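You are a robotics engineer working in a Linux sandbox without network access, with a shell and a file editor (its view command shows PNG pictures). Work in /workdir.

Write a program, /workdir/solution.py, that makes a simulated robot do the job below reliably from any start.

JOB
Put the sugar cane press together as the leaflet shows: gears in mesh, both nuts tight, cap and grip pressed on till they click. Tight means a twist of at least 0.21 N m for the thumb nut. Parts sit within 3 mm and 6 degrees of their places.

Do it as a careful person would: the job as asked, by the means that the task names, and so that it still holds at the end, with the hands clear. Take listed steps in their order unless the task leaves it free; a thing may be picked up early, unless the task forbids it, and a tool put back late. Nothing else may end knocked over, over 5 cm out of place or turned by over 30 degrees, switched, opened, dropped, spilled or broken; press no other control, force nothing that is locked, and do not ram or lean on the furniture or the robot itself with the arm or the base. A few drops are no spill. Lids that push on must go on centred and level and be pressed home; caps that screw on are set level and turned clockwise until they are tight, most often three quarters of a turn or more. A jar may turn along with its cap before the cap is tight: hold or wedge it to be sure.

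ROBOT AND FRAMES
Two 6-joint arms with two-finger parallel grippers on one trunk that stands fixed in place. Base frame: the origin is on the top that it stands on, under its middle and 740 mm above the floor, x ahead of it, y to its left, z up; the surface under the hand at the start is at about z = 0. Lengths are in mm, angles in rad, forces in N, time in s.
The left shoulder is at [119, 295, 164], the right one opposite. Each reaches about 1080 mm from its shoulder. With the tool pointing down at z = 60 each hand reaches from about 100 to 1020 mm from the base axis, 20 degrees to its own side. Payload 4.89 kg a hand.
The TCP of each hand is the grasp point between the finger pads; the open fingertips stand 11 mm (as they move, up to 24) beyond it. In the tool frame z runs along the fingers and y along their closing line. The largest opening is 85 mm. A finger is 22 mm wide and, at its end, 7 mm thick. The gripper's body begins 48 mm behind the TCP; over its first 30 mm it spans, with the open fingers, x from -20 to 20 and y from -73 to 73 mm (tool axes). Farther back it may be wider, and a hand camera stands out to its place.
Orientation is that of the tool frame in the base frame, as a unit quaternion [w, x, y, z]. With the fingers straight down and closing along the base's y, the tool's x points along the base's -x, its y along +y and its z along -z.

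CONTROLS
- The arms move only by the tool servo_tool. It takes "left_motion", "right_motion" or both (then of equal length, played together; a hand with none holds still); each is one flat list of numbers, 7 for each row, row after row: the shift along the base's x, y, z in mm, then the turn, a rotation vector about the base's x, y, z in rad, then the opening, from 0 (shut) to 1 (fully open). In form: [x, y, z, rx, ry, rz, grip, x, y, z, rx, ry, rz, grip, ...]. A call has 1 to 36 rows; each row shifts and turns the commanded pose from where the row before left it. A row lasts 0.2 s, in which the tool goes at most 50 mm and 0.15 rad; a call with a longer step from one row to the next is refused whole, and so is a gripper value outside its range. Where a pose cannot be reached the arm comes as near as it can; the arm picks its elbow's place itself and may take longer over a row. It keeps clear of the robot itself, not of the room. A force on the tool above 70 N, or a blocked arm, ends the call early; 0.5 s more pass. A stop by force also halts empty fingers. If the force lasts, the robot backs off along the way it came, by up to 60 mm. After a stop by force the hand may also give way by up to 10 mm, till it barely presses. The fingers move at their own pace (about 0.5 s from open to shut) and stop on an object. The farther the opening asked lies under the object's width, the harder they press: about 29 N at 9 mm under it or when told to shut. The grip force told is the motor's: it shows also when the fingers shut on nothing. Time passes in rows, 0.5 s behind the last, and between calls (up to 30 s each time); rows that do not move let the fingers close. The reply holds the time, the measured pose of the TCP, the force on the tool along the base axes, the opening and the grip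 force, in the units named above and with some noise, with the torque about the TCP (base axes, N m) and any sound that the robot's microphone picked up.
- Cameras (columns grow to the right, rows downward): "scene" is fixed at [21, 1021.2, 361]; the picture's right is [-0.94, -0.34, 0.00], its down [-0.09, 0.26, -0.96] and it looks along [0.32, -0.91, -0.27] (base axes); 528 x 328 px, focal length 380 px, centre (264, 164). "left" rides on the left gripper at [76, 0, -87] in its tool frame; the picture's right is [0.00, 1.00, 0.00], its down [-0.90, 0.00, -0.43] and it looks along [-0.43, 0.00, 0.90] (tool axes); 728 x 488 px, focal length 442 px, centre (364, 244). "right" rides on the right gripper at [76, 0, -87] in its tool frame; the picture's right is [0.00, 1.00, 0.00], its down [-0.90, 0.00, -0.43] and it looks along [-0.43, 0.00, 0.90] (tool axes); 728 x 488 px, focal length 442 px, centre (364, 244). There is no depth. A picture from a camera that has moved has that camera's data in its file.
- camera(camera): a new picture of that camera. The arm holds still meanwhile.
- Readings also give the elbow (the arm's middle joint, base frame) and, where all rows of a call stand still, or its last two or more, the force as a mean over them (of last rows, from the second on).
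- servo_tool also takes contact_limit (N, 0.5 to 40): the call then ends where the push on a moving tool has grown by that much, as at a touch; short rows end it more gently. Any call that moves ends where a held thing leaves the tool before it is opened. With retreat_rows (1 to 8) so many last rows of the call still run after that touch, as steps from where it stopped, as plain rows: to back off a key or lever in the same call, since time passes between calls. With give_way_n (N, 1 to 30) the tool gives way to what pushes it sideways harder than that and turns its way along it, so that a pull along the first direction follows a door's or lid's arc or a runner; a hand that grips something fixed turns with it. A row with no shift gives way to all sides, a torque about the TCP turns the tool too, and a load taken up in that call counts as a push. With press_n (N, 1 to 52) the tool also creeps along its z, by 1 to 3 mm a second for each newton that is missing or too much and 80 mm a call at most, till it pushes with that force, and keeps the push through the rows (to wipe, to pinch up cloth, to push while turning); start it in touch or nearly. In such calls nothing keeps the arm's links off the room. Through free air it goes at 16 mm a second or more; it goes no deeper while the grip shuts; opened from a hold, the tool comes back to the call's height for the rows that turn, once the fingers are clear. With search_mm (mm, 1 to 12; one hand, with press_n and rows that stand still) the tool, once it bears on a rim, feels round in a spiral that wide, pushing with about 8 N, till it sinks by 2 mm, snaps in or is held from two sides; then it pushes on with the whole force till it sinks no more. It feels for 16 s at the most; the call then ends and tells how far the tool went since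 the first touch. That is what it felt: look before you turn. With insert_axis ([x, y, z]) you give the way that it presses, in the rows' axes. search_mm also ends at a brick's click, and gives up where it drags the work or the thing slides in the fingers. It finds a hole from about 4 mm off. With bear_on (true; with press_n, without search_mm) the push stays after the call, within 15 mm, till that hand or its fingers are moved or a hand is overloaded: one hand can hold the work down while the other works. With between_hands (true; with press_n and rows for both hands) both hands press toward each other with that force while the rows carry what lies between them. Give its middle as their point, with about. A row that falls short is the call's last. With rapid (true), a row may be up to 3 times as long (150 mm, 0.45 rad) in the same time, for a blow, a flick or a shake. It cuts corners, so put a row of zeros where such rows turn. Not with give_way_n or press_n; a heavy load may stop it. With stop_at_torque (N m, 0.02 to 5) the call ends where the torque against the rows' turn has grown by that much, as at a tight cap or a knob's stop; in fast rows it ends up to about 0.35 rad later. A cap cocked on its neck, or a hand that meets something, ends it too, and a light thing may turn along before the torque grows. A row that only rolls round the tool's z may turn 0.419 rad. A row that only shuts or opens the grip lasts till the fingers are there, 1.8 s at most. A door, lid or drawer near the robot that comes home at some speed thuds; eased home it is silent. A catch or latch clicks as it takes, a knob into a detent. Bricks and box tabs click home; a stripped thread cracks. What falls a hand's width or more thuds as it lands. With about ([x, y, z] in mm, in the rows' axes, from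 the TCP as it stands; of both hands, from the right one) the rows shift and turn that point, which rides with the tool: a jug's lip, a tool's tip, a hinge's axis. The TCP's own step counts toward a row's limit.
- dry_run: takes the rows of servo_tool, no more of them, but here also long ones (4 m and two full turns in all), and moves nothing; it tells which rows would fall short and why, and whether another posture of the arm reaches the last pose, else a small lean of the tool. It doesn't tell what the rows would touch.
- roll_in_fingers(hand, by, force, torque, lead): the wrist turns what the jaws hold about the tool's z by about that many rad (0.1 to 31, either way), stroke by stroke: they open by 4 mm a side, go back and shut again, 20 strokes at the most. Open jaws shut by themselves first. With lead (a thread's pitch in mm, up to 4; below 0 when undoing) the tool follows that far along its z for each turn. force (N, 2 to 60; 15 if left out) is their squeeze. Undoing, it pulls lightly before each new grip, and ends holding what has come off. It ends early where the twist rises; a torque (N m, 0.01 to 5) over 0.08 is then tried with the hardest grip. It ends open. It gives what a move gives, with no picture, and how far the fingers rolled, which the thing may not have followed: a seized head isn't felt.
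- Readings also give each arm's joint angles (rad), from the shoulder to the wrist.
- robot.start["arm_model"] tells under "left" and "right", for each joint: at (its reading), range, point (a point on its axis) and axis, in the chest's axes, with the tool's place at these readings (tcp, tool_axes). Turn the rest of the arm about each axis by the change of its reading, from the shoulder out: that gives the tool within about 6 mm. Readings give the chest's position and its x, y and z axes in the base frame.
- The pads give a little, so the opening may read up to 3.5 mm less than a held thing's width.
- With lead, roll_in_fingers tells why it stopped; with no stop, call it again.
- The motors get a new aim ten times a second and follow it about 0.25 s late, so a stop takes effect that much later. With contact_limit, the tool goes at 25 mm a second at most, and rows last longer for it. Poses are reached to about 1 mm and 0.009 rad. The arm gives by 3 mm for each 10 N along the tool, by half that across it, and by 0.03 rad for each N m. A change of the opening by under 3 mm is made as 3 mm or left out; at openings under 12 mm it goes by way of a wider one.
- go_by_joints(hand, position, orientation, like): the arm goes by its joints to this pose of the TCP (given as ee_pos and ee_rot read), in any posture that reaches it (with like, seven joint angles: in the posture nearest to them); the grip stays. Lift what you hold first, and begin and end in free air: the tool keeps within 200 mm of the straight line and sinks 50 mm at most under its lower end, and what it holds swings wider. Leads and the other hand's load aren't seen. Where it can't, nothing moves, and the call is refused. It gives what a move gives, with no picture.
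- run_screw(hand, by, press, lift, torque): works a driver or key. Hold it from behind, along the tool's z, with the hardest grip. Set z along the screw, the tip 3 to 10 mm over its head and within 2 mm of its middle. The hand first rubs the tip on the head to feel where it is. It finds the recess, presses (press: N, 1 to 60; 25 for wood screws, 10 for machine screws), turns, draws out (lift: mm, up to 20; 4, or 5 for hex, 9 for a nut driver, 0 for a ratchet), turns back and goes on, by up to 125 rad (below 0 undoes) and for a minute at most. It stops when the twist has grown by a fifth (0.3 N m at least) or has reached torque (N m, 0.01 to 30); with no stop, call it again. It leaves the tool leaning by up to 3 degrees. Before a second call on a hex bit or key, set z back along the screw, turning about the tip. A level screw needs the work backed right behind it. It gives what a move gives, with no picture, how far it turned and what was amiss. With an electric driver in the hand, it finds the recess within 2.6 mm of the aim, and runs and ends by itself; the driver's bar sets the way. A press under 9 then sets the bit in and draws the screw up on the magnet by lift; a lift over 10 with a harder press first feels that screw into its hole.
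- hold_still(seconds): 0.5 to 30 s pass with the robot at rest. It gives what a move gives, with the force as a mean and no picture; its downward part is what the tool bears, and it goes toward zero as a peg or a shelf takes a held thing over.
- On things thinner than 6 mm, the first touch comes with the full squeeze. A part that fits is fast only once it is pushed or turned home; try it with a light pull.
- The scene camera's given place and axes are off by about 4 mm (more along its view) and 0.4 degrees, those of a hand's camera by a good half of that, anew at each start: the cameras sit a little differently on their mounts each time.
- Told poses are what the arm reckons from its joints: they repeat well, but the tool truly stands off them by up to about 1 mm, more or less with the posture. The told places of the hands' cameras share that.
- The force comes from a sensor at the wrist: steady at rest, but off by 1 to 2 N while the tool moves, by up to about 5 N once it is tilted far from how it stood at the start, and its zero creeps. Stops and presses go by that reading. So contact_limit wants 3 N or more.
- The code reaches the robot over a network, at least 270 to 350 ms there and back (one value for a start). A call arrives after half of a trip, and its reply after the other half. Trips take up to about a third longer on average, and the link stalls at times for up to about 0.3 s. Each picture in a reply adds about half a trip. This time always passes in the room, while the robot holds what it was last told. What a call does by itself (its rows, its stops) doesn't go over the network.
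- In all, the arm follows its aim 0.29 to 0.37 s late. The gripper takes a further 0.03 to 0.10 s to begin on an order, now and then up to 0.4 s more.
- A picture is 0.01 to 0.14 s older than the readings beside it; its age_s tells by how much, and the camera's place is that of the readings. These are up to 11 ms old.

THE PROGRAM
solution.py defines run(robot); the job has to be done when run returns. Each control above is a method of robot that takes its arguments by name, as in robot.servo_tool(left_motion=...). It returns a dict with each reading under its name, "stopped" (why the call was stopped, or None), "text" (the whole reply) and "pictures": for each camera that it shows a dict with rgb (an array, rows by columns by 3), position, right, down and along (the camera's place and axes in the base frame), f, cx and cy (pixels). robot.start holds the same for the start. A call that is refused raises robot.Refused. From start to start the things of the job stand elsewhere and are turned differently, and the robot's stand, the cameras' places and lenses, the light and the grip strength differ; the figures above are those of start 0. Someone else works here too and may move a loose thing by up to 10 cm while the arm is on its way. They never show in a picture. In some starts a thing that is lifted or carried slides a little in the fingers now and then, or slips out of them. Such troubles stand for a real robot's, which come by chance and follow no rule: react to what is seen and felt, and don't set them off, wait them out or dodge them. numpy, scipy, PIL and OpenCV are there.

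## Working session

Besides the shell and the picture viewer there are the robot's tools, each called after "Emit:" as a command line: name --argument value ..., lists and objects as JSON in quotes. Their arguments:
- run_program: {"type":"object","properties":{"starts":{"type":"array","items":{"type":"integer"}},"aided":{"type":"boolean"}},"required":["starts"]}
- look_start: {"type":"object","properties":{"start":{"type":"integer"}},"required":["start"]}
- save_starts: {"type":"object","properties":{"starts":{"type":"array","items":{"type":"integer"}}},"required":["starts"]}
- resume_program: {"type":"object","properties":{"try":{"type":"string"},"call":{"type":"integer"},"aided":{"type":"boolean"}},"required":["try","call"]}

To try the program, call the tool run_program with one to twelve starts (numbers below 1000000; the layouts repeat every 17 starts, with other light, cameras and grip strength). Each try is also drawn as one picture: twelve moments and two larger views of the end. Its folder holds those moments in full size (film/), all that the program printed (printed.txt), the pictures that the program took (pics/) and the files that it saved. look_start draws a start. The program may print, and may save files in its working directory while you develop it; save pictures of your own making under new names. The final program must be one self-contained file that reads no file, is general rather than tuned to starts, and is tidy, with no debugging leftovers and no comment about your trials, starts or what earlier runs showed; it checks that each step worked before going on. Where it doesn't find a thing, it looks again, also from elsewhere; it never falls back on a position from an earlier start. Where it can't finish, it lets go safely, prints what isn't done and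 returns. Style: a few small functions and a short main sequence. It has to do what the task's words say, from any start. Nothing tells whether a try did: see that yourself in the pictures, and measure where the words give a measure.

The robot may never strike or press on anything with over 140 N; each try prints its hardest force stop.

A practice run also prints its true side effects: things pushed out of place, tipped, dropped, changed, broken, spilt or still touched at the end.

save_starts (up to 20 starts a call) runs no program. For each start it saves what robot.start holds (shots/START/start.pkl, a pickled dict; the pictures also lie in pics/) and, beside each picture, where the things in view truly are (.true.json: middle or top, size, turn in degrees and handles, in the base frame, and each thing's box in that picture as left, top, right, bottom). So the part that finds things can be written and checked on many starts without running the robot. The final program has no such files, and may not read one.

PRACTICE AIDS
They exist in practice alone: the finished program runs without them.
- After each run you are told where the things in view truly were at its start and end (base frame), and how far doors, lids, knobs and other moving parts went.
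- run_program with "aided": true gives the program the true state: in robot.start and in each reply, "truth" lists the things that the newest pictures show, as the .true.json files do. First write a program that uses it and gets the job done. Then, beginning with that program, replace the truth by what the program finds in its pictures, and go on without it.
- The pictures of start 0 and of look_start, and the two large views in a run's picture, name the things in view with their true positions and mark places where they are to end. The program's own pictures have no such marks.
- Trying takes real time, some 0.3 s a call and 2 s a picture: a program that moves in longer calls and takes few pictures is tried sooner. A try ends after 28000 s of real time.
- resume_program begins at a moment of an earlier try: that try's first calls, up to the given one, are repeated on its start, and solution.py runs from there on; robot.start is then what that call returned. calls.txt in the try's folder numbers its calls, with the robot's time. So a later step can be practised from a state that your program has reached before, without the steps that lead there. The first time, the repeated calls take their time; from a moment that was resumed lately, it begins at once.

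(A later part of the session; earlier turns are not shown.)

View /workdir/pics/m.png

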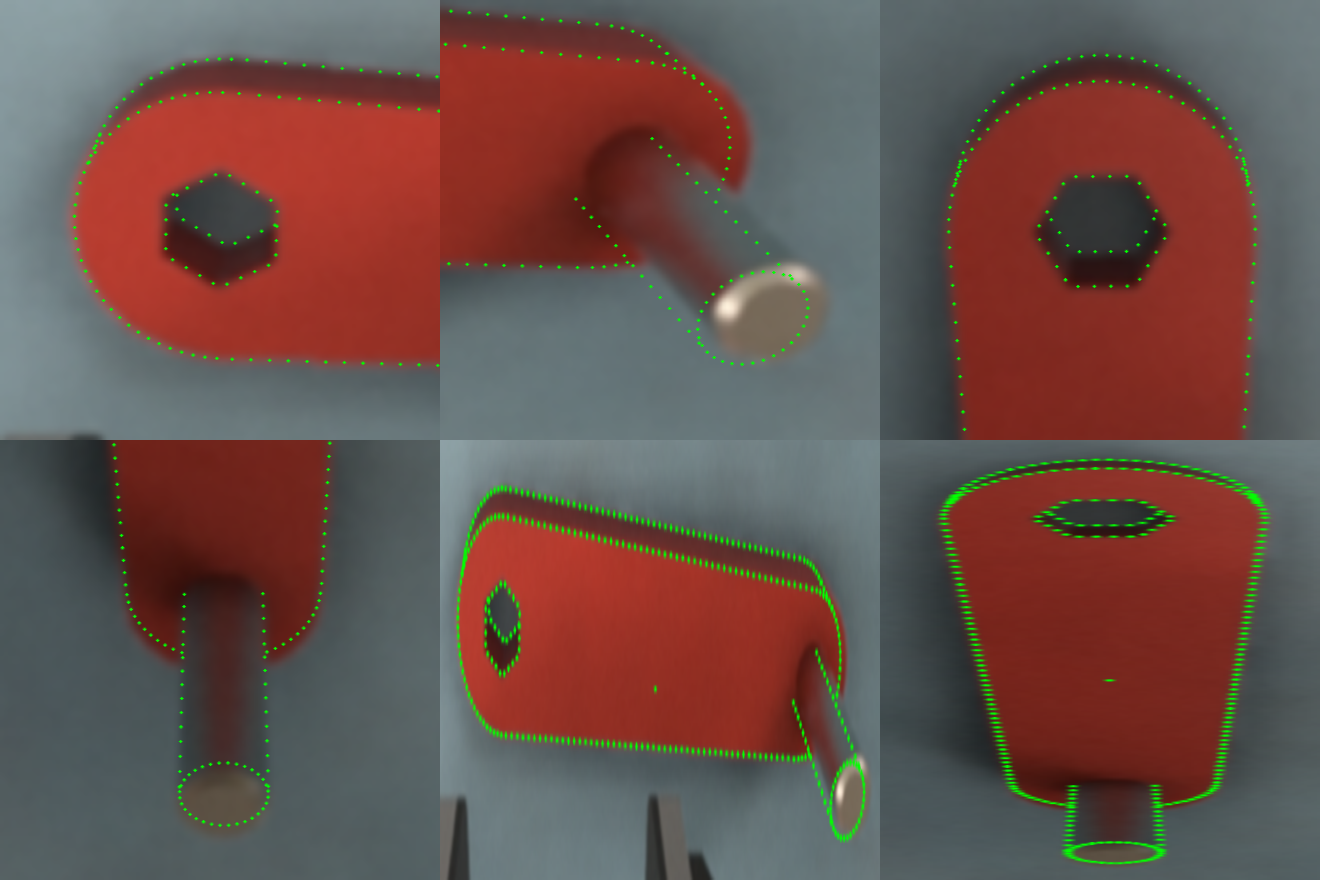

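```bash
cd /workdir; wc -l src/* dev/*; ls runs
```

```text
   170 src/a_geometry.py
   113 src/b_parts.py
   295 src/c_vision.py
   127 src/d_arms.py
   146 src/e_bench.py
   173 src/f_handling.py
   155 src/g_steps.py
    10 dev/build.py
    41 dev/c1.py
    13 dev/collect.py
     9 dev/d1.py
    13 dev/data.py
     8 dev/draw.py
    40 dev/explib.py
    14 dev/f1.py
    22 dev/f2.py
    13 dev/f3.py
    31 dev/f4.py
     1 dev/fix0.pkl
    18 dev/h1.py
    12 dev/h2.py
    14 dev/h3.py
    27 dev/layouts.py
    12 dev/m1.py
    40 dev/m2.py
    17 dev/main1.py
    76 dev/measure.py
    11 dev/offline.py
    75 dev/spy.py
    49 dev/survey_prog.py
    30 dev/t.py
    17 dev/t2.py
    49 dev/tools.py
     2 dev/world0.pkl
     1 dev/world1.pkl
     2 dev/world10.pkl
     4 dev/world11.pkl
     2 dev/world13.pkl
     2 dev/world14.pkl
     6 dev/world15.pkl
     3 dev/world2.pkl
     0 dev/world3.pkl
     4 dev/world4.pkl
     0 dev/world5.pkl
    11 dev/world6.pkl
     2 dev/world7.pkl
     5 dev/world8.pkl
     0 dev/world9.pkl
  1885 total
002_start1
003_start0
004_start0
005_start0
006_start0
007_start0
008_start0
009_start0
009_start1
009_start2
010_start0
011_start0
011_start1
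011_start2
011_start3
011_start4
011_start5
012_start10
012_start11
012_start12
012_start13
012_start14
012_start15
012_start16
012_start6
012_start7
012_start8
012_start9
013_start1
014_start1
015_start1
016_start1
017_start1
018_start1
```

```bash
cd /workdir; cat src/a_geometry.py src/b_parts.py
```

```text
"""Assemble the sugar cane press in the order of its leaflet.

Lengths are in mm and angles in rad; a pose is a 4 x 4 matrix in the robot's base frame.
"""
import copy
import itertools
from dataclasses import dataclass
from functools import cached_property, lru_cache

import cv2
import numpy as np
from scipy.optimize import least_squares
from scipy.spatial import cKDTree
from scipy.spatial.transform import Rotation

X, Y, Z = np.eye(3)
PI = np.pi


class Trouble(Exception):
    """A step did not work; it may be tried again."""


# ---------------------------------------------------------------- geometry

def unit(v):
    return v / np.linalg.norm(v, axis=-1, keepdims=True)


def pose(position=(0, 0, 0), turn=(0, 0, 0)):
    T = np.eye(4)
    T[:3, :3] = turn if np.ndim(turn) == 2 else Rotation.from_rotvec(turn).as_matrix()
    T[:3, 3] = position
    return T


def at(x=0.0, y=0.0, z=0.0, yaw=0.0):
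    return pose((x, y, z), yaw * Z)


def inverse(T):
    return pose(-T[:3, 3] @ T[:3, :3], T[:3, :3].T)


def apply(T, points):
    return np.asarray(points, float) @ T[:3, :3].T + T[:3, 3]


def yaw_of(T, axis=0):
    return np.arctan2(T[1, axis], T[0, axis])


def wrap(angle, period=2 * PI):
    return (angle + period / 2) % period - period / 2


def turn_between(A, B):
    return Rotation.from_matrix(B[:3, :3] @ A[:3, :3].T).as_rotvec()


def gap(A, B):
    return np.linalg.norm(A[:3, 3] - B[:3, 3])


def corners_of(x0, x1, y0, y1, z0, z1):
    return np.array([(x, y, z) for x in (x0, x1) for y in (y0, y1) for z in (z0, z1)])


def polar(radius, angle):
    return np.c_[radius * np.cos(angle), radius * np.sin(angle)]


def circle(r, x=0.0, y=0.0):
    return polar(r, np.linspace(0, 2 * PI, 16 + 4 * int(r), endpoint=False)) + (x, y)


def hexagon(across_flats):
    return polar(across_flats / np.sqrt(3), PI / 6 + np.arange(6) * PI / 3)


def box(x0, x1, y0, y1):
    return np.array([(x0, y0), (x1, y0), (x1, y1), (x0, y1)], float)


class Prism:
    """A counter-clockwise outline drawn out from z0 to z1; a bore if it is hollow."""

    def __init__(self, corners, z0, z1, hollow=False):
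        self.corners, self.z0, self.z1, self.hollow = corners, z0, z1, hollow
        sides = np.roll(corners, -1, 0) - corners
        counts = np.ceil(np.linalg.norm(sides, axis=1) / 2).astype(int)
        self.normals = unit(sides)[:, ::-1] * (1, -1)
        self.rim = np.vstack([a + np.outer(np.arange(n) + 0.5, d / n) for a, d, n in zip(corners, sides, counts)])
        self.along = np.repeat(unit(sides), counts, axis=0)
        self.outward = self.along[:, ::-1] * ((-1, 1) if hollow else (1, -1))

    def outline_from(self, eye):
        """Points on its upright edges that are sharp or that bound it as seen from eye."""
        facing = ((eye[:2] - self.corners) * self.normals).sum(1) > 0
        sharp = (self.normals * np.roll(self.normals, 1, 0)).sum(1) < 0.55
        corners = [] if self.hollow else self.corners[(facing != np.roll(facing, 1)) | (facing & sharp)]
        return np.array([(*c, z) for c in corners for z in np.arange(self.z0 + 1, self.z1 - 0.5, 2.0)]).reshape(-1, 3)


def bore(corners, z0, z1):
    return Prism(corners, z0, z1, hollow=True)


def raised(flat, z):
    return np.c_[flat, np.full(len(flat), float(z))]


class Shape:
    """The solid model of a kind of part, standing on z = 0 as it does in the press."""
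    GRAIN = 0.15

    def __init__(self, colour, period, *prisms):
        self.colour, self.period, self.prisms = colour, period, prisms
        solid = np.vstack([raised(p.corners, z) for p in prisms if not p.hollow for z in (p.z0, p.z1)])
        self.low, self.high = solid.min(0), solid.max(0)
        self.middle = (self.low + self.high) / 2
        self.levels = np.unique([(p.z0, p.z1) for p in prisms])
        self.layers = np.zeros((len(self.levels), *np.int32((self.high - self.low)[1::-1] / self.GRAIN + 2)), np.uint8)
        for p in prisms:
            for k in np.flatnonzero((self.levels >= p.z0) & (self.levels < p.z1)):
                cv2.fillPoly(self.layers[k], [np.int32((p.corners - self.low[:2]) / self.GRAIN + 0.5)], int(not p.hollow))

    def holds(self, points):
        solid = ((points > self.low) & (points < self.high)).all(-1)
        x, y = np.int32((points[solid, :2] - self.low[:2]) / self.GRAIN + 0.5).T
        solid[solid] = self.layers[np.searchsorted(self.levels, points[solid, 2]) - 1, y, x]
        return solid

    @cached_property
    def rims(self):
        """Points and directions of its sharp level edges."""
        found = []
        for p in self.prisms:
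            for z, up in ((p.z0, -0.35), (p.z1, 0.35)):
                inside, above, beside = (self.holds(raised(p.rim + side * p.outward, z + rise))
                                         for side, rise in ((-0.35, -up), (-0.35, up), (0.35, -up)))
                found.append(np.c_[raised(p.rim, z), raised(p.along, 0)][inside & ~above & ~beside])
        return np.hsplit(np.vstack(found), 2)

    @cached_property
    def skin(self):
        """Points spread over its walls and tops."""
        grid = np.mgrid[self.low[0]:self.high[0]:6, self.low[1]:self.high[1]:6].reshape(2, -1).T
        tops = [raised(grid, z)[self.holds(raised(grid, z - 0.1)) & ~self.holds(raised(grid, z + 0.1))] for z in self.levels]
        walls = [raised(p.rim[::2], z) for p in self.prisms if not p.hollow
                 for z in np.linspace(p.z0, p.z1, 2 + int(p.z1 - p.z0) // 6)]
        return np.vstack(tops + walls)

    def hides(self, points, eye):
        """Which of the points it hides from eye, all in its own frame."""
        rays = unit(eye - points) + 1e-9
        ends = np.sort([(self.low - points) / rays, (self.high - points) / rays], axis=0)
        near, far = np.maximum(ends[0].max(1), 0.8), ends[1].min(1)
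        hidden = far > near
        steps = near[hidden, None] + (far - near)[hidden, None] * np.linspace(0.02, 1, 40) ** 2
        hidden[hidden] = self.holds(points[hidden, None] + steps[..., None] * rays[hidden, None]).any(1)
        return hidden

    def edges_from(self, eye):
        """Points and directions of the edges that can be seen from eye."""
        upright = np.vstack([p.outline_from(eye) for p in self.prisms])
        points, along = np.vstack([self.rims[0], upright]), np.vstack([self.rims[1], np.tile(Z, (len(upright), 1))])
        aside = unit(np.cross(along, eye - points))
        seen = ~self.hides(points + 0.35 * aside, eye) | ~self.hides(points - 0.35 * aside, eye)
        return points[seen], along[seen]


# ---------------------------------------------------------------- the parts

AXES = (-48.0, 0.0, 48.0)       # roller axes along the base
RODS = (-118.0, 118.0)          # tie rods along the base
THROW = 103.0                   # from the crank's hub to its pin


def gear_outline():
    radii, flanks = np.array([19, 23.3, 27.3, 27.3, 23.3, 19]), np.array([-2.9, -2.4, -1, 1, 2.4, 2.9])
    return polar(np.tile(radii, 12), (np.arange(12)[:, None] * PI / 6 + flanks / radii).ravel())


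def crank_outline():
    return np.vstack([polar(15, np.linspace(1.54, 2 * PI - 1.54, 20)),
                      polar(12, np.linspace(-1.54, 1.54, 16)) + (THROW, 0)])


def pad_outline(half, tip):
    """A finger's pad along the tool's z and x, with the fingers wide open."""
    quarter = polar(4, np.linspace(0, PI / 2, 5)) + (tip - 4, half - 4)
    return np.vstack([(-27, -half), quarter[::-1] * (1, -1), quarter, (-27, half)])


def roller(hex_top, *stub):
    return Shape("grey", PI / 3, Prism(circle(7), 0, 12), Prism(circle(22.8), 12, 83), Prism(circle(21.6), 83, 84),
                 Prism(circle(7), 84, 100), Prism(hexagon(10.4), 100, hex_top - 2),
                 Prism(hexagon(8.3), hex_top - 2, hex_top), *stub)


SHAPES = {
    "pads": Shape("black", 0, Prism(pad_outline(11.2, 10.1), -48.9, -43.8), Prism(pad_outline(10.8, 10.6), -43.8, -42.5),
                  Prism(pad_outline(10.8, 10.6), 42.5, 43.8), Prism(pad_outline(11.2, 10.1), 43.8, 48.9)),
    "post": Shape("black", 0, Prism(circle(77), 0, 60), Prism(circle(62), 60, 228)),
    "leaflet": Shape("paper", 2 * PI, *[Prism(box(z / 2, 195, -212, 212), z, z + 38) for z in range(0, 265, 38)]),
    "base": Shape("red", PI, Prism(box(-138.5, 138.5, -35.5, 35.5), 0, 29.7),
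                  *[p for x in AXES for p in (Prism(circle(11.5, x), 29, 44.7), bore(circle(7.5, x), 30, 45))],
                  *[Prism(circle(4, x), 29, 144.5) for x in RODS]),
    "holder": Shape("wood", PI, Prism(box(-110, 110, -32, 32), 0, 20), *[bore(circle(7.6, x), 2, 20) for x in (-75, 0, 75)]),
    "rack": Shape("wood", 2 * PI, Prism(box(-110, 110, -28, 28), 0, 8),
                  *[Prism(box(x - 4.5, x + 4.5, -21, 21), 8, 17) for x in (-85, -35)]),
    "pan": Shape("grey", 2 * PI, Prism(box(-88, 88, -29.2, 29.2), 0, 14.5), Prism(box(-13, 13, -62, -27), 0, 11.5),
                 bore(box(-85.5, 85.5, -26.7, 26.7), 2, 15), bore(box(-10.5, 10.5, -63, -26), 2, 15),
                 *[bore(circle(12.8, x), 0, 2) for x in AXES]),
    "side roller": roller(116),
    "drive roller": roller(125, Prism(circle(4), 125, 133), Prism(circle(3.2), 133, 134)),
    "spacer": Shape("grey", 0, Prism(circle(10), 0, 89), bore(circle(5.6), 0, 89)),
    "plate": Shape("red", PI, Prism(box(-135, 135, -25, 25), 0, 10),
                   *[bore(circle(10.8, x), 0, 10) for x in AXES], *[bore(circle(4.6, x), 0, 10) for x in RODS]),
    "bushing": Shape("brass", 0, Prism(circle(10.1), 0, 10), Prism(circle(14.5), 10, 14), bore(circle(7.7), 0, 14)),
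    "washer": Shape("grey", 0, Prism(circle(12), 0, 2), bore(circle(4.7), 0, 2)),
    "nut": Shape("black", 0, Prism(circle(7), 0, 4), Prism(circle(13.8), 3.5, 13), Prism(circle(13.1), 13, 14),
                 bore(circle(4.3), 0, 14)),
    "gear": Shape("grey", PI / 3, Prism(gear_outline(), 0, 14), bore(hexagon(11.3), 0, 14)),
    "crank": Shape("red", 2 * PI, Prism(crank_outline(), 0, 10), Prism(circle(4.8, THROW), 10, 40),
                   bore(hexagon(11.3), 0, 10)),
    "cap": Shape("black", 0, Prism(circle(10.3), 0, 13), Prism(circle(7.5), 13, 16), bore(circle(4.3), 0, 10)),
    "grip": Shape("wood", 0, Prism(circle(12.5), 0, 59), Prism(circle(9.5), 59, 62), bore(circle(5.4), 0, 31)),
}


def resting(kind, tilt=0.0, height=0.0):
    """The pose in which a part rests, tilted about its y, with its middle over the origin."""
    shape, T = SHAPES[kind], pose(turn=tilt * Y)
    return pose((*-apply(T, shape.middle)[:2], height - apply(T, shape.skin)[:, 2].min())) @ T


@dataclass(eq=False)
class Thing:
    kind: str
    pose: np.ndarray

    @property
    def shape(self):
        return SHAPES[self.kind]

    @property
    def middle(self):
        return apply(self.pose, self.shape.middle)

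    @property
    def skin(self):
        return apply(self.pose, self.shape.skin)

    @property
    def upright(self):
        return self.pose[2, 2] > 0.98

    @property
    def lying(self):
        return abs(self.pose[2, 2]) < 0.7


@lru_cache(maxsize=None)
def hand_boxes(opening):
    """The hand as rows of x0, x1, y0, y1, z0, z1 in the tool frame: fingers first, then what is behind them."""
    h, tip = opening / 2, tip_reach(opening)
    finger = [(-11, 11, h, h + 7.5, tip - 6, tip), (-11.5, 11.5, h, h + 14, tip - 42, tip - 6),
              (-19, 19, h, min(h + 38, 74), -49, tip - 42)]
    mirrored = [(x0, x1, -y1, -y0, z0, z1) for x0, x1, y0, y1, z0, z1 in finger]
    return np.array(finger + mirrored + [(-19, 19, -74, 74, -100, -49), (-57, 0, -19, 19, -122, -82),
                                         (0, 101, -15, 15, -128, -82)])


@lru_cache(maxsize=None)
def finger_shape(opening):
    return Shape("black", 0, *[Prism(box(*b[:4]), *b[4:]) for b in hand_boxes(opening)[:6]])


def tip_reach(opening):
    """How far the fingertips stand beyond the TCP."""
    return np.sqrt(57.05 ** 2 - (opening / 2 - 5) ** 2) - 32.5
```

```bash
cd /workdir; cat src/c_vision.py
```

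```text
# ---------------------------------------------------------------- seeing

FINGERTIPS = np.array([0.0, 33.0, 112.0])       # as a hand's camera sees them


def ramp(value, zero, one):
    return np.clip((value - zero) / (one - zero), 0, 1)


class View:
    """One picture of a hand's camera."""

    def __init__(self, picture, hand):
        self.hand, self.opening = hand, round(hand.opening)
        self.focal, self.centre = picture["f"], np.array([picture["cx"], picture["cy"]]) - 0.5
        axes = np.column_stack([picture[axis] for axis in ("right", "down", "along")])
        self.told = pose(picture["position"], Rotation.from_matrix(axes).as_matrix())
        self.image = cv2.GaussianBlur(picture["rgb"].astype(np.float32), (0, 0), 0.8)
        self.size = np.array(self.image.shape[1::-1])

    @property
    def camera(self):
        return self.told @ self.hand.correction

    @property
    def tool(self):
        return self.told @ inverse(self.hand.mount)

    def project(self, points, camera=None):
        seen = apply(inverse(self.camera if camera is None else camera), points)
        return self.centre + self.focal * seen[..., :2] / np.maximum(seen[..., 2:], 1)

    def shows(self, pixels, margin=4):
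        return ((pixels > margin) & (pixels < self.size - margin)).all(-1)

    @cached_property
    def colours(self):
        """How surely each pixel has each of the parts' colours, judged against the blue of the table."""
        red, green, blue = np.moveaxis(np.log(self.image + 8), 2, 0)
        table = blue - red > np.percentile(blue - red, 75)
        a, b, light = (v - np.median(v[table]) for v in (red - green, blue - green, green))
        grey = np.maximum(ramp(a - b, 0.14, 0.26), ramp(light, 0.35, 0.5)) * ramp(a - b, 0.85, 0.55)
        maps = {"red": ramp(a + b, 0.25, 0.55), "wood": ramp(a - b, 0.6, 0.9) * ramp(abs(a + b + 0.03), 0.4, 0.2),
                "brass": ramp(b, -0.15, -0.35) * ramp(a + b, 0.0, -0.15), "grey": grey,
                "black": grey * ramp(light, 0.1, -0.25), "paper": grey * ramp(light, -0.3, 0.0)}
        return {name: np.uint8(255 * sure) for name, sure in maps.items()}

    @cached_property
    def open_ground(self):
        """Where the fingers don't cover the picture."""
        mask = np.full(self.image.shape[:2], 255, np.uint8)
        for b in hand_boxes(self.opening)[:6]:
            cv2.fillConvexPoly(mask, cv2.convexHull(np.int32(self.project(apply(self.tool, corners_of(*b))))), 0)
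        return cv2.erode(mask, np.ones((25, 25), np.uint8))

    @cached_property
    def edge_maps(self):
        """How clearly an edge runs through each pixel, for eight directions of its normal."""
        smooth = cv2.GaussianBlur(np.log(self.image + 30), (0, 0), 0.7)
        du, dv = (cv2.Sobel(smooth, cv2.CV_32F, *d, scale=1 / 8) for d in ((1, 0), (0, 1)))
        slopes = [np.linalg.norm(np.float32(c) * du + np.float32(s) * dv, axis=2)
                  for c, s in polar(1, np.arange(8) * PI / 8)]
        excess = [np.maximum(slopes[k] - slopes[k - 4] - 0.004, 0) for k in range(8)]
        return np.array([np.uint8(255 * e / (e + 0.035)) for e in excess])

    def cells(self, pixels):
        return tuple(np.moveaxis(np.clip(np.rint(pixels).astype(int), 0, self.size - 1), -1, 0)[::-1])

    def brightness(self, points):
        return np.log(self.image[self.cells(self.project(points))].mean())

    def support(self, pixels, normals):
        direction = np.rint(np.arctan2(normals[:, 1], normals[:, 0]) * 8 / PI).astype(int) % 8
        return self.edge_maps[(direction, *self.cells(pixels))] / 255

    def nearest_edges(self, pixels, normals, reach):
        """The edge found along each normal within reach, and a weight for it."""
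        offsets = np.arange(-reach - 1, reach + 1.1, 0.5)
        line = np.float32(pixels[:, None] + offsets[:, None] * normals[:, None])
        profile = cv2.remap(self.image, line[..., 0], line[..., 1], cv2.INTER_CUBIC, borderMode=cv2.BORDER_REPLICATE)
        slope = np.linalg.norm(profile[:, 2:] - profile[:, :-2], axis=2) / (profile.mean((1, 2))[:, None] + 30)
        before, here, after = slope[:, :-2], slope[:, 1:-1], slope[:, 2:]
        peaks = ((here >= after) & (here > before)) * here * np.exp(-0.5 * (offsets[2:-2] / reach) ** 2)
        best = np.arange(len(pixels)), peaks.argmax(1)
        fine = 0.25 * (before - after)[best] / np.minimum((before - 2 * here + after)[best], -1e-6)
        found = offsets[2:-2][best[1]] + np.clip(fine, -0.5, 0.5)
        return pixels + found[:, None] * normals, ramp(peaks[best], 0.015, 0.12)

    def edges_of(self, thing, others=()):
        """The edge points of a thing that this view should show, in its frame, and their normals in the picture."""
        eye = self.camera[:3, 3]
        local, along = thing.shape.edges_from(apply(inverse(thing.pose), eye))
        points = apply(thing.pose, local)
        seen = self.shows(self.project(points))
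        fingers = [] if thing.kind == "pads" else [(finger_shape(self.opening), self.tool)]
        for shape, T in fingers + [(t.shape, t.pose) for t in others]:
            seen[seen] = ~shape.hides(apply(inverse(T), points[seen]), apply(inverse(T), eye))
        run = self.project(apply(thing.pose, local + 0.1 * along)) - self.project(points)
        return local[seen], unit(run[seen] + 1e-9)[:, ::-1] * (1, -1)


def neighbours(thing, others):
    return [t for t in others if t is not thing
            and np.linalg.norm(t.middle - thing.middle) < 90 + np.linalg.norm(t.shape.middle - t.shape.low)]


def evidence(thing, views, others=()):
    """For every edge point of the thing in these views, how clearly the edge is there."""
    sights = [(view, *view.edges_of(thing, others)) for view in views]
    return np.concatenate([[0]] + [view.support(view.project(apply(thing.pose, p)), n) for view, p, n in sights])


def sweep(thing, views, frame, shift, turn, others=()):
    """The pose with the clearest edges among shifts in the frame's xy plane and turns about its z."""
    step = 1.5 * min(np.linalg.norm(v.camera[:3, 3] - thing.middle) / v.focal for v in views)
    line = np.linspace(-shift, shift, 2 * int(shift / step) + 1) * (shift >= step)
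    shifts = np.array(np.meshgrid(line, line)).reshape(2, -1).T @ frame[:3, :2].T
    arm = np.linalg.norm(apply(inverse(frame), thing.skin)[:, :2], axis=1).max()
    count = min(int(turn * arm / step / 1.5), 8)
    best = -np.inf, thing.pose
    for angle in np.linspace(-turn, turn, 2 * count + 1) * (count > 0):
        turned = Thing(thing.kind, frame @ at(yaw=angle) @ inverse(frame) @ thing.pose)
        total, number = np.zeros(len(shifts)), 1
        for view in views:
            points, normals = view.edges_of(turned, others)
            some = slice(None, None, 1 + len(points) // 300)
            pixels = view.project(apply(turned.pose, points[some]) + shifts[:, None])
            total, number = total + view.support(pixels, normals[some]).sum(1), number + len(points[some])
        best = max(best, (total.max() / number, pose(shifts[total.argmax()]) @ turned.pose), key=lambda b: b[0])
    return best[1]


def align(thing, views, frame, doubt, others=(), reaches=(3, 2, 1.5)):
    """Pull a thing's edges onto those of the pictures.

    doubt tells how far it may shift along and turn about the frame's axes; six more numbers free the camera too.
    Returns the thing's pose and the camera's change.
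    """
    doubt = np.r_[doubt, np.zeros(12 - len(doubt))]
    free, back = doubt > 0, inverse(frame) @ thing.pose

    def poses(scaled):
        change = np.zeros(12)
        change[free] = scaled * doubt[free]
        return frame @ pose(change[:3], change[3:6]) @ back, pose(FINGERTIPS + change[6:9], change[9:]) @ pose(-FINGERTIPS)

    def misfit(scaled):
        T, camera = poses(scaled)
        return np.concatenate([0.5 * scaled] + [w * ((v.project(apply(T, p), v.camera @ camera) - found) * n).sum(1)
                                                for v, p, n, found, w in matches])

    scaled = np.zeros(free.sum())
    for reach in reaches:
        T, camera = poses(scaled)
        sights = [(view, *view.edges_of(Thing(thing.kind, T), others)) for view in views]
        matches = [(v, p, n, *v.nearest_edges(v.project(apply(T, p), v.camera @ camera), n, reach))
                   for v, p, n in sights if len(p)]
        scaled = least_squares(misfit, scaled, loss="soft_l1", f_scale=reach / 6, max_nfev=12).x
    return poses(scaled)


def locate(thing, views, others=(), shift=0.0, turn=0.0, rise=0.0):
    """Fit a thing that rests on something level. Returns it at its better pose, and how clearly it is there."""
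    others = neighbours(thing, others)
    turn = turn if thing.shape.period or thing.lying else 0.0
    found = Thing(thing.kind, sweep(thing, views, pose(thing.middle), shift, turn, others))
    found.pose = align(found, views, pose(found.middle), (3, 3, rise, 0, 0, 0.1 * (turn > 0)), others)[0]
    return found, evidence(found, views, others).mean()


def camera_offset(views):
    """How a camera sits off its told place, by where the open fingers are in its pictures."""
    view = copy.copy(views[0])
    view.image = np.median([v.image for v in views], axis=0)
    view.__dict__.pop("edge_maps", None)
    frame, pads = view.camera @ pose(FINGERTIPS), view.tool @ pose(turn=np.column_stack([Z, X, Y]))
    guesses = [Thing("pads", sweep(Thing("pads", pose(depth * frame[:3, 2]) @ pads), [view], frame, 8, 0))
               for depth in range(-10, 11, 2)]
    seen = align(max(guesses, key=lambda guess: evidence(guess, [view]).mean()), [view], frame, (3, 3, 3, 0, 0, 0.01))[0]
    return inverse(view.told) @ pads @ inverse(seen) @ view.camera


def best_views(views, point, count=4):
    """The views that show a point from nearest."""
    def shown(view):
        pixel = view.project(point)
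        return view.shows(pixel, 30) and view.open_ground[view.cells(pixel)]

    return sorted(filter(shown, views), key=lambda v: np.linalg.norm(v.camera[:3, 3] - point))[:count]


CELL, CORNER, CELLS = 2.0, np.array([-80.0, -760.0]), (470, 780)


def overhead(views, colour, height):
    """A map of the table, in rows along x and columns along y, of where the views agree on a colour at this height."""
    total, weights = 0.0, 1e-6
    for view in views:
        lens = np.array([[view.focal, 0, view.centre[0]], [0, view.focal, view.centre[1]], [0, 0, 1]])
        cells = np.array([[0, CELL, CORNER[0]], [CELL, 0, CORNER[1]], [0, 0, height], [0, 0, 1]])
        sure, seen = (cv2.warpPerspective(image, lens @ inverse(view.camera)[:3] @ cells, CELLS[::-1],
                                          flags=cv2.INTER_LINEAR | cv2.WARP_INVERSE_MAP)
                      for image in (view.colours[colour], view.open_ground))
        x, y, z = (*(c + CELL * k for c, k in zip(CORNER, np.ogrid[:CELLS[0], :CELLS[1]])), height)
        ex, ey, ez = view.camera[:3, 3]
        weight = np.float32((1 + ((x - ex) ** 2 + (y - ey) ** 2) / (z - ez) ** 2) ** -2) * seen
        total, weights = total + weight * sure, weights + weight
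    return total / weights / 255


def footprint(kind, rest):
    """The height of a resting part's widest cut, and that cut less its surroundings as a filter."""
    shape = SHAPES[kind]
    skin = apply(rest, shape.skin)
    half = int(np.linalg.norm(skin[:, :2], axis=1).max() / CELL * 1.1) + 6
    grid = (np.indices((2 * half + 1,) * 2).reshape(2, -1).T - half) * CELL
    heights = np.arange(skin[:, 2].max() - 0.7, skin[:, 2].min(), -1.0)
    cuts = np.array([shape.holds(apply(inverse(rest), np.c_[grid, np.full(len(grid), z)])) for z in heights])
    widest = np.argmax(cuts.sum(1) >= 0.93 * cuts.sum(1).max())
    cut = np.float32(cuts[widest].reshape(2 * half + 1, -1))
    ring = cv2.dilate(cut, cv2.getStructuringElement(cv2.MORPH_ELLIPSE, (7 + half // 12 * 2,) * 2)) - cut
    return heights[widest], cut / cut.sum() - ring / ring.sum()


def blobs(kind, rest, views, count):
    """Likely places of a part at rest like this, each with how well its colour fills them."""
    height, mask = footprint(kind, rest)
    chart = overhead(views, SHAPES[kind].colour, height)
    period = SHAPES[kind].period if abs(rest[2, 2]) > 0.9 else 2 * PI
    yaws = np.arange(0, PI, 12 / len(mask)) if period >= PI else np.zeros(1)
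    for half in (0, PI) if period > PI else (0,):
        scores, turns = np.zeros_like(chart), np.zeros_like(chart)
        for yaw in half + yaws:
            spin = cv2.getRotationMatrix2D((len(mask) // 2,) * 2, np.degrees(yaw), 1)
            score = cv2.filter2D(chart, -1, cv2.warpAffine(mask, spin, mask.shape))
            turns[score > scores], scores = yaw, np.maximum(score, scores)
        peaks = np.argwhere((scores > 0.25) & (scores == cv2.dilate(scores, np.ones((15, 15)))))
        for peak in sorted(map(tuple, peaks), key=lambda p: -scores[p])[:count]:
            yield Thing(kind, at(*(CORNER + CELL * np.array(peak)), 0, turns[peak]) @ rest), scores[peak]


def overlaps(thing, others):
    """Whether a thing would stand inside one of the others."""
    for other in neighbours(thing, others):
        for a, b in ((thing, other), (other, thing)):
            inside = apply(inverse(b.pose), np.vstack([a.skin, a.middle]))
            if ((inside > b.shape.low + 1) & (inside < b.shape.high - 1)).all(1).mean() > 0.25 and b.kind != "rack":
                return True
    return False


def find(kind, rests, views, known, count=1):
    """The count clearest parts of a kind that are none of the known things."""
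    candidates = [blob for rest in rests for blob in blobs(kind, rest, views, count + 8) if not overlaps(blob[0], known)]
    rated, found = [], []
    for thing, filled in sorted(candidates, key=lambda blob: -blob[1])[:2 * count + 5]:
        near = best_views(views, thing.middle)
        if near:
            turn = PI / 12 if kind == "gear" else 0.1 if thing.lying or thing.shape.period > 2 else 0.0
            thing, clear = locate(thing, near, known, shift=5, turn=turn)
            rated.append((filled * clear, thing))
    for rating, thing in sorted(rated, key=lambda r: -r[0]):
        if rating > 0.15 and len(found) < count and not overlaps(thing, found):
            found.append(thing)
    return found


def find_leaflet(views):
    """The leaflet, by the bright lower edge of its page."""
    paper = cv2.blur(overhead(views, "paper", 0), (int(420 / CELL), 5))
    row, column = np.unravel_index(np.argmax((paper[6:] - paper[:-6])[:420]), (420, CELLS[1]))
    return Thing("leaflet", at(*(CORNER + CELL * np.array([row + 3, column]))))


def find_rollers(rests, views, known, count, with_drive):
    """The rollers; the drive roller is the one whose shaft is clearly longer."""
    def longer(roller):
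        near, others = best_views(views, roller.middle, 5), neighbours(roller, known)
        drive, side = (evidence(Thing(kind, roller.pose), near, others) - 0.3 for kind in ("drive roller", "side roller"))
        return drive.sum() - side.sum()

    rollers = find("side roller", rests, views, known, count)
    if rollers and with_drive and (len(rollers) == count or max(map(longer, rollers)) > 0):
        max(rollers, key=longer).kind = "drive roller"
    return rollers


def darker_end_first(grip, views):
    """A lying grip's pose, turned so that it begins at the darker end, which has the hole."""
    top = grip.shape.high[0] * Z
    halves = [apply(grip.pose, np.outer(31 + side * np.arange(4, 17, 2), Z)) + top for side in (-1, 1)]
    first, second = (sum(view.brightness(half) for view in best_views(views, grip.middle)) for half in halves)
    return grip.pose if first < second else pose(grip.middle, PI * Z) @ pose(-grip.middle) @ grip.pose
```

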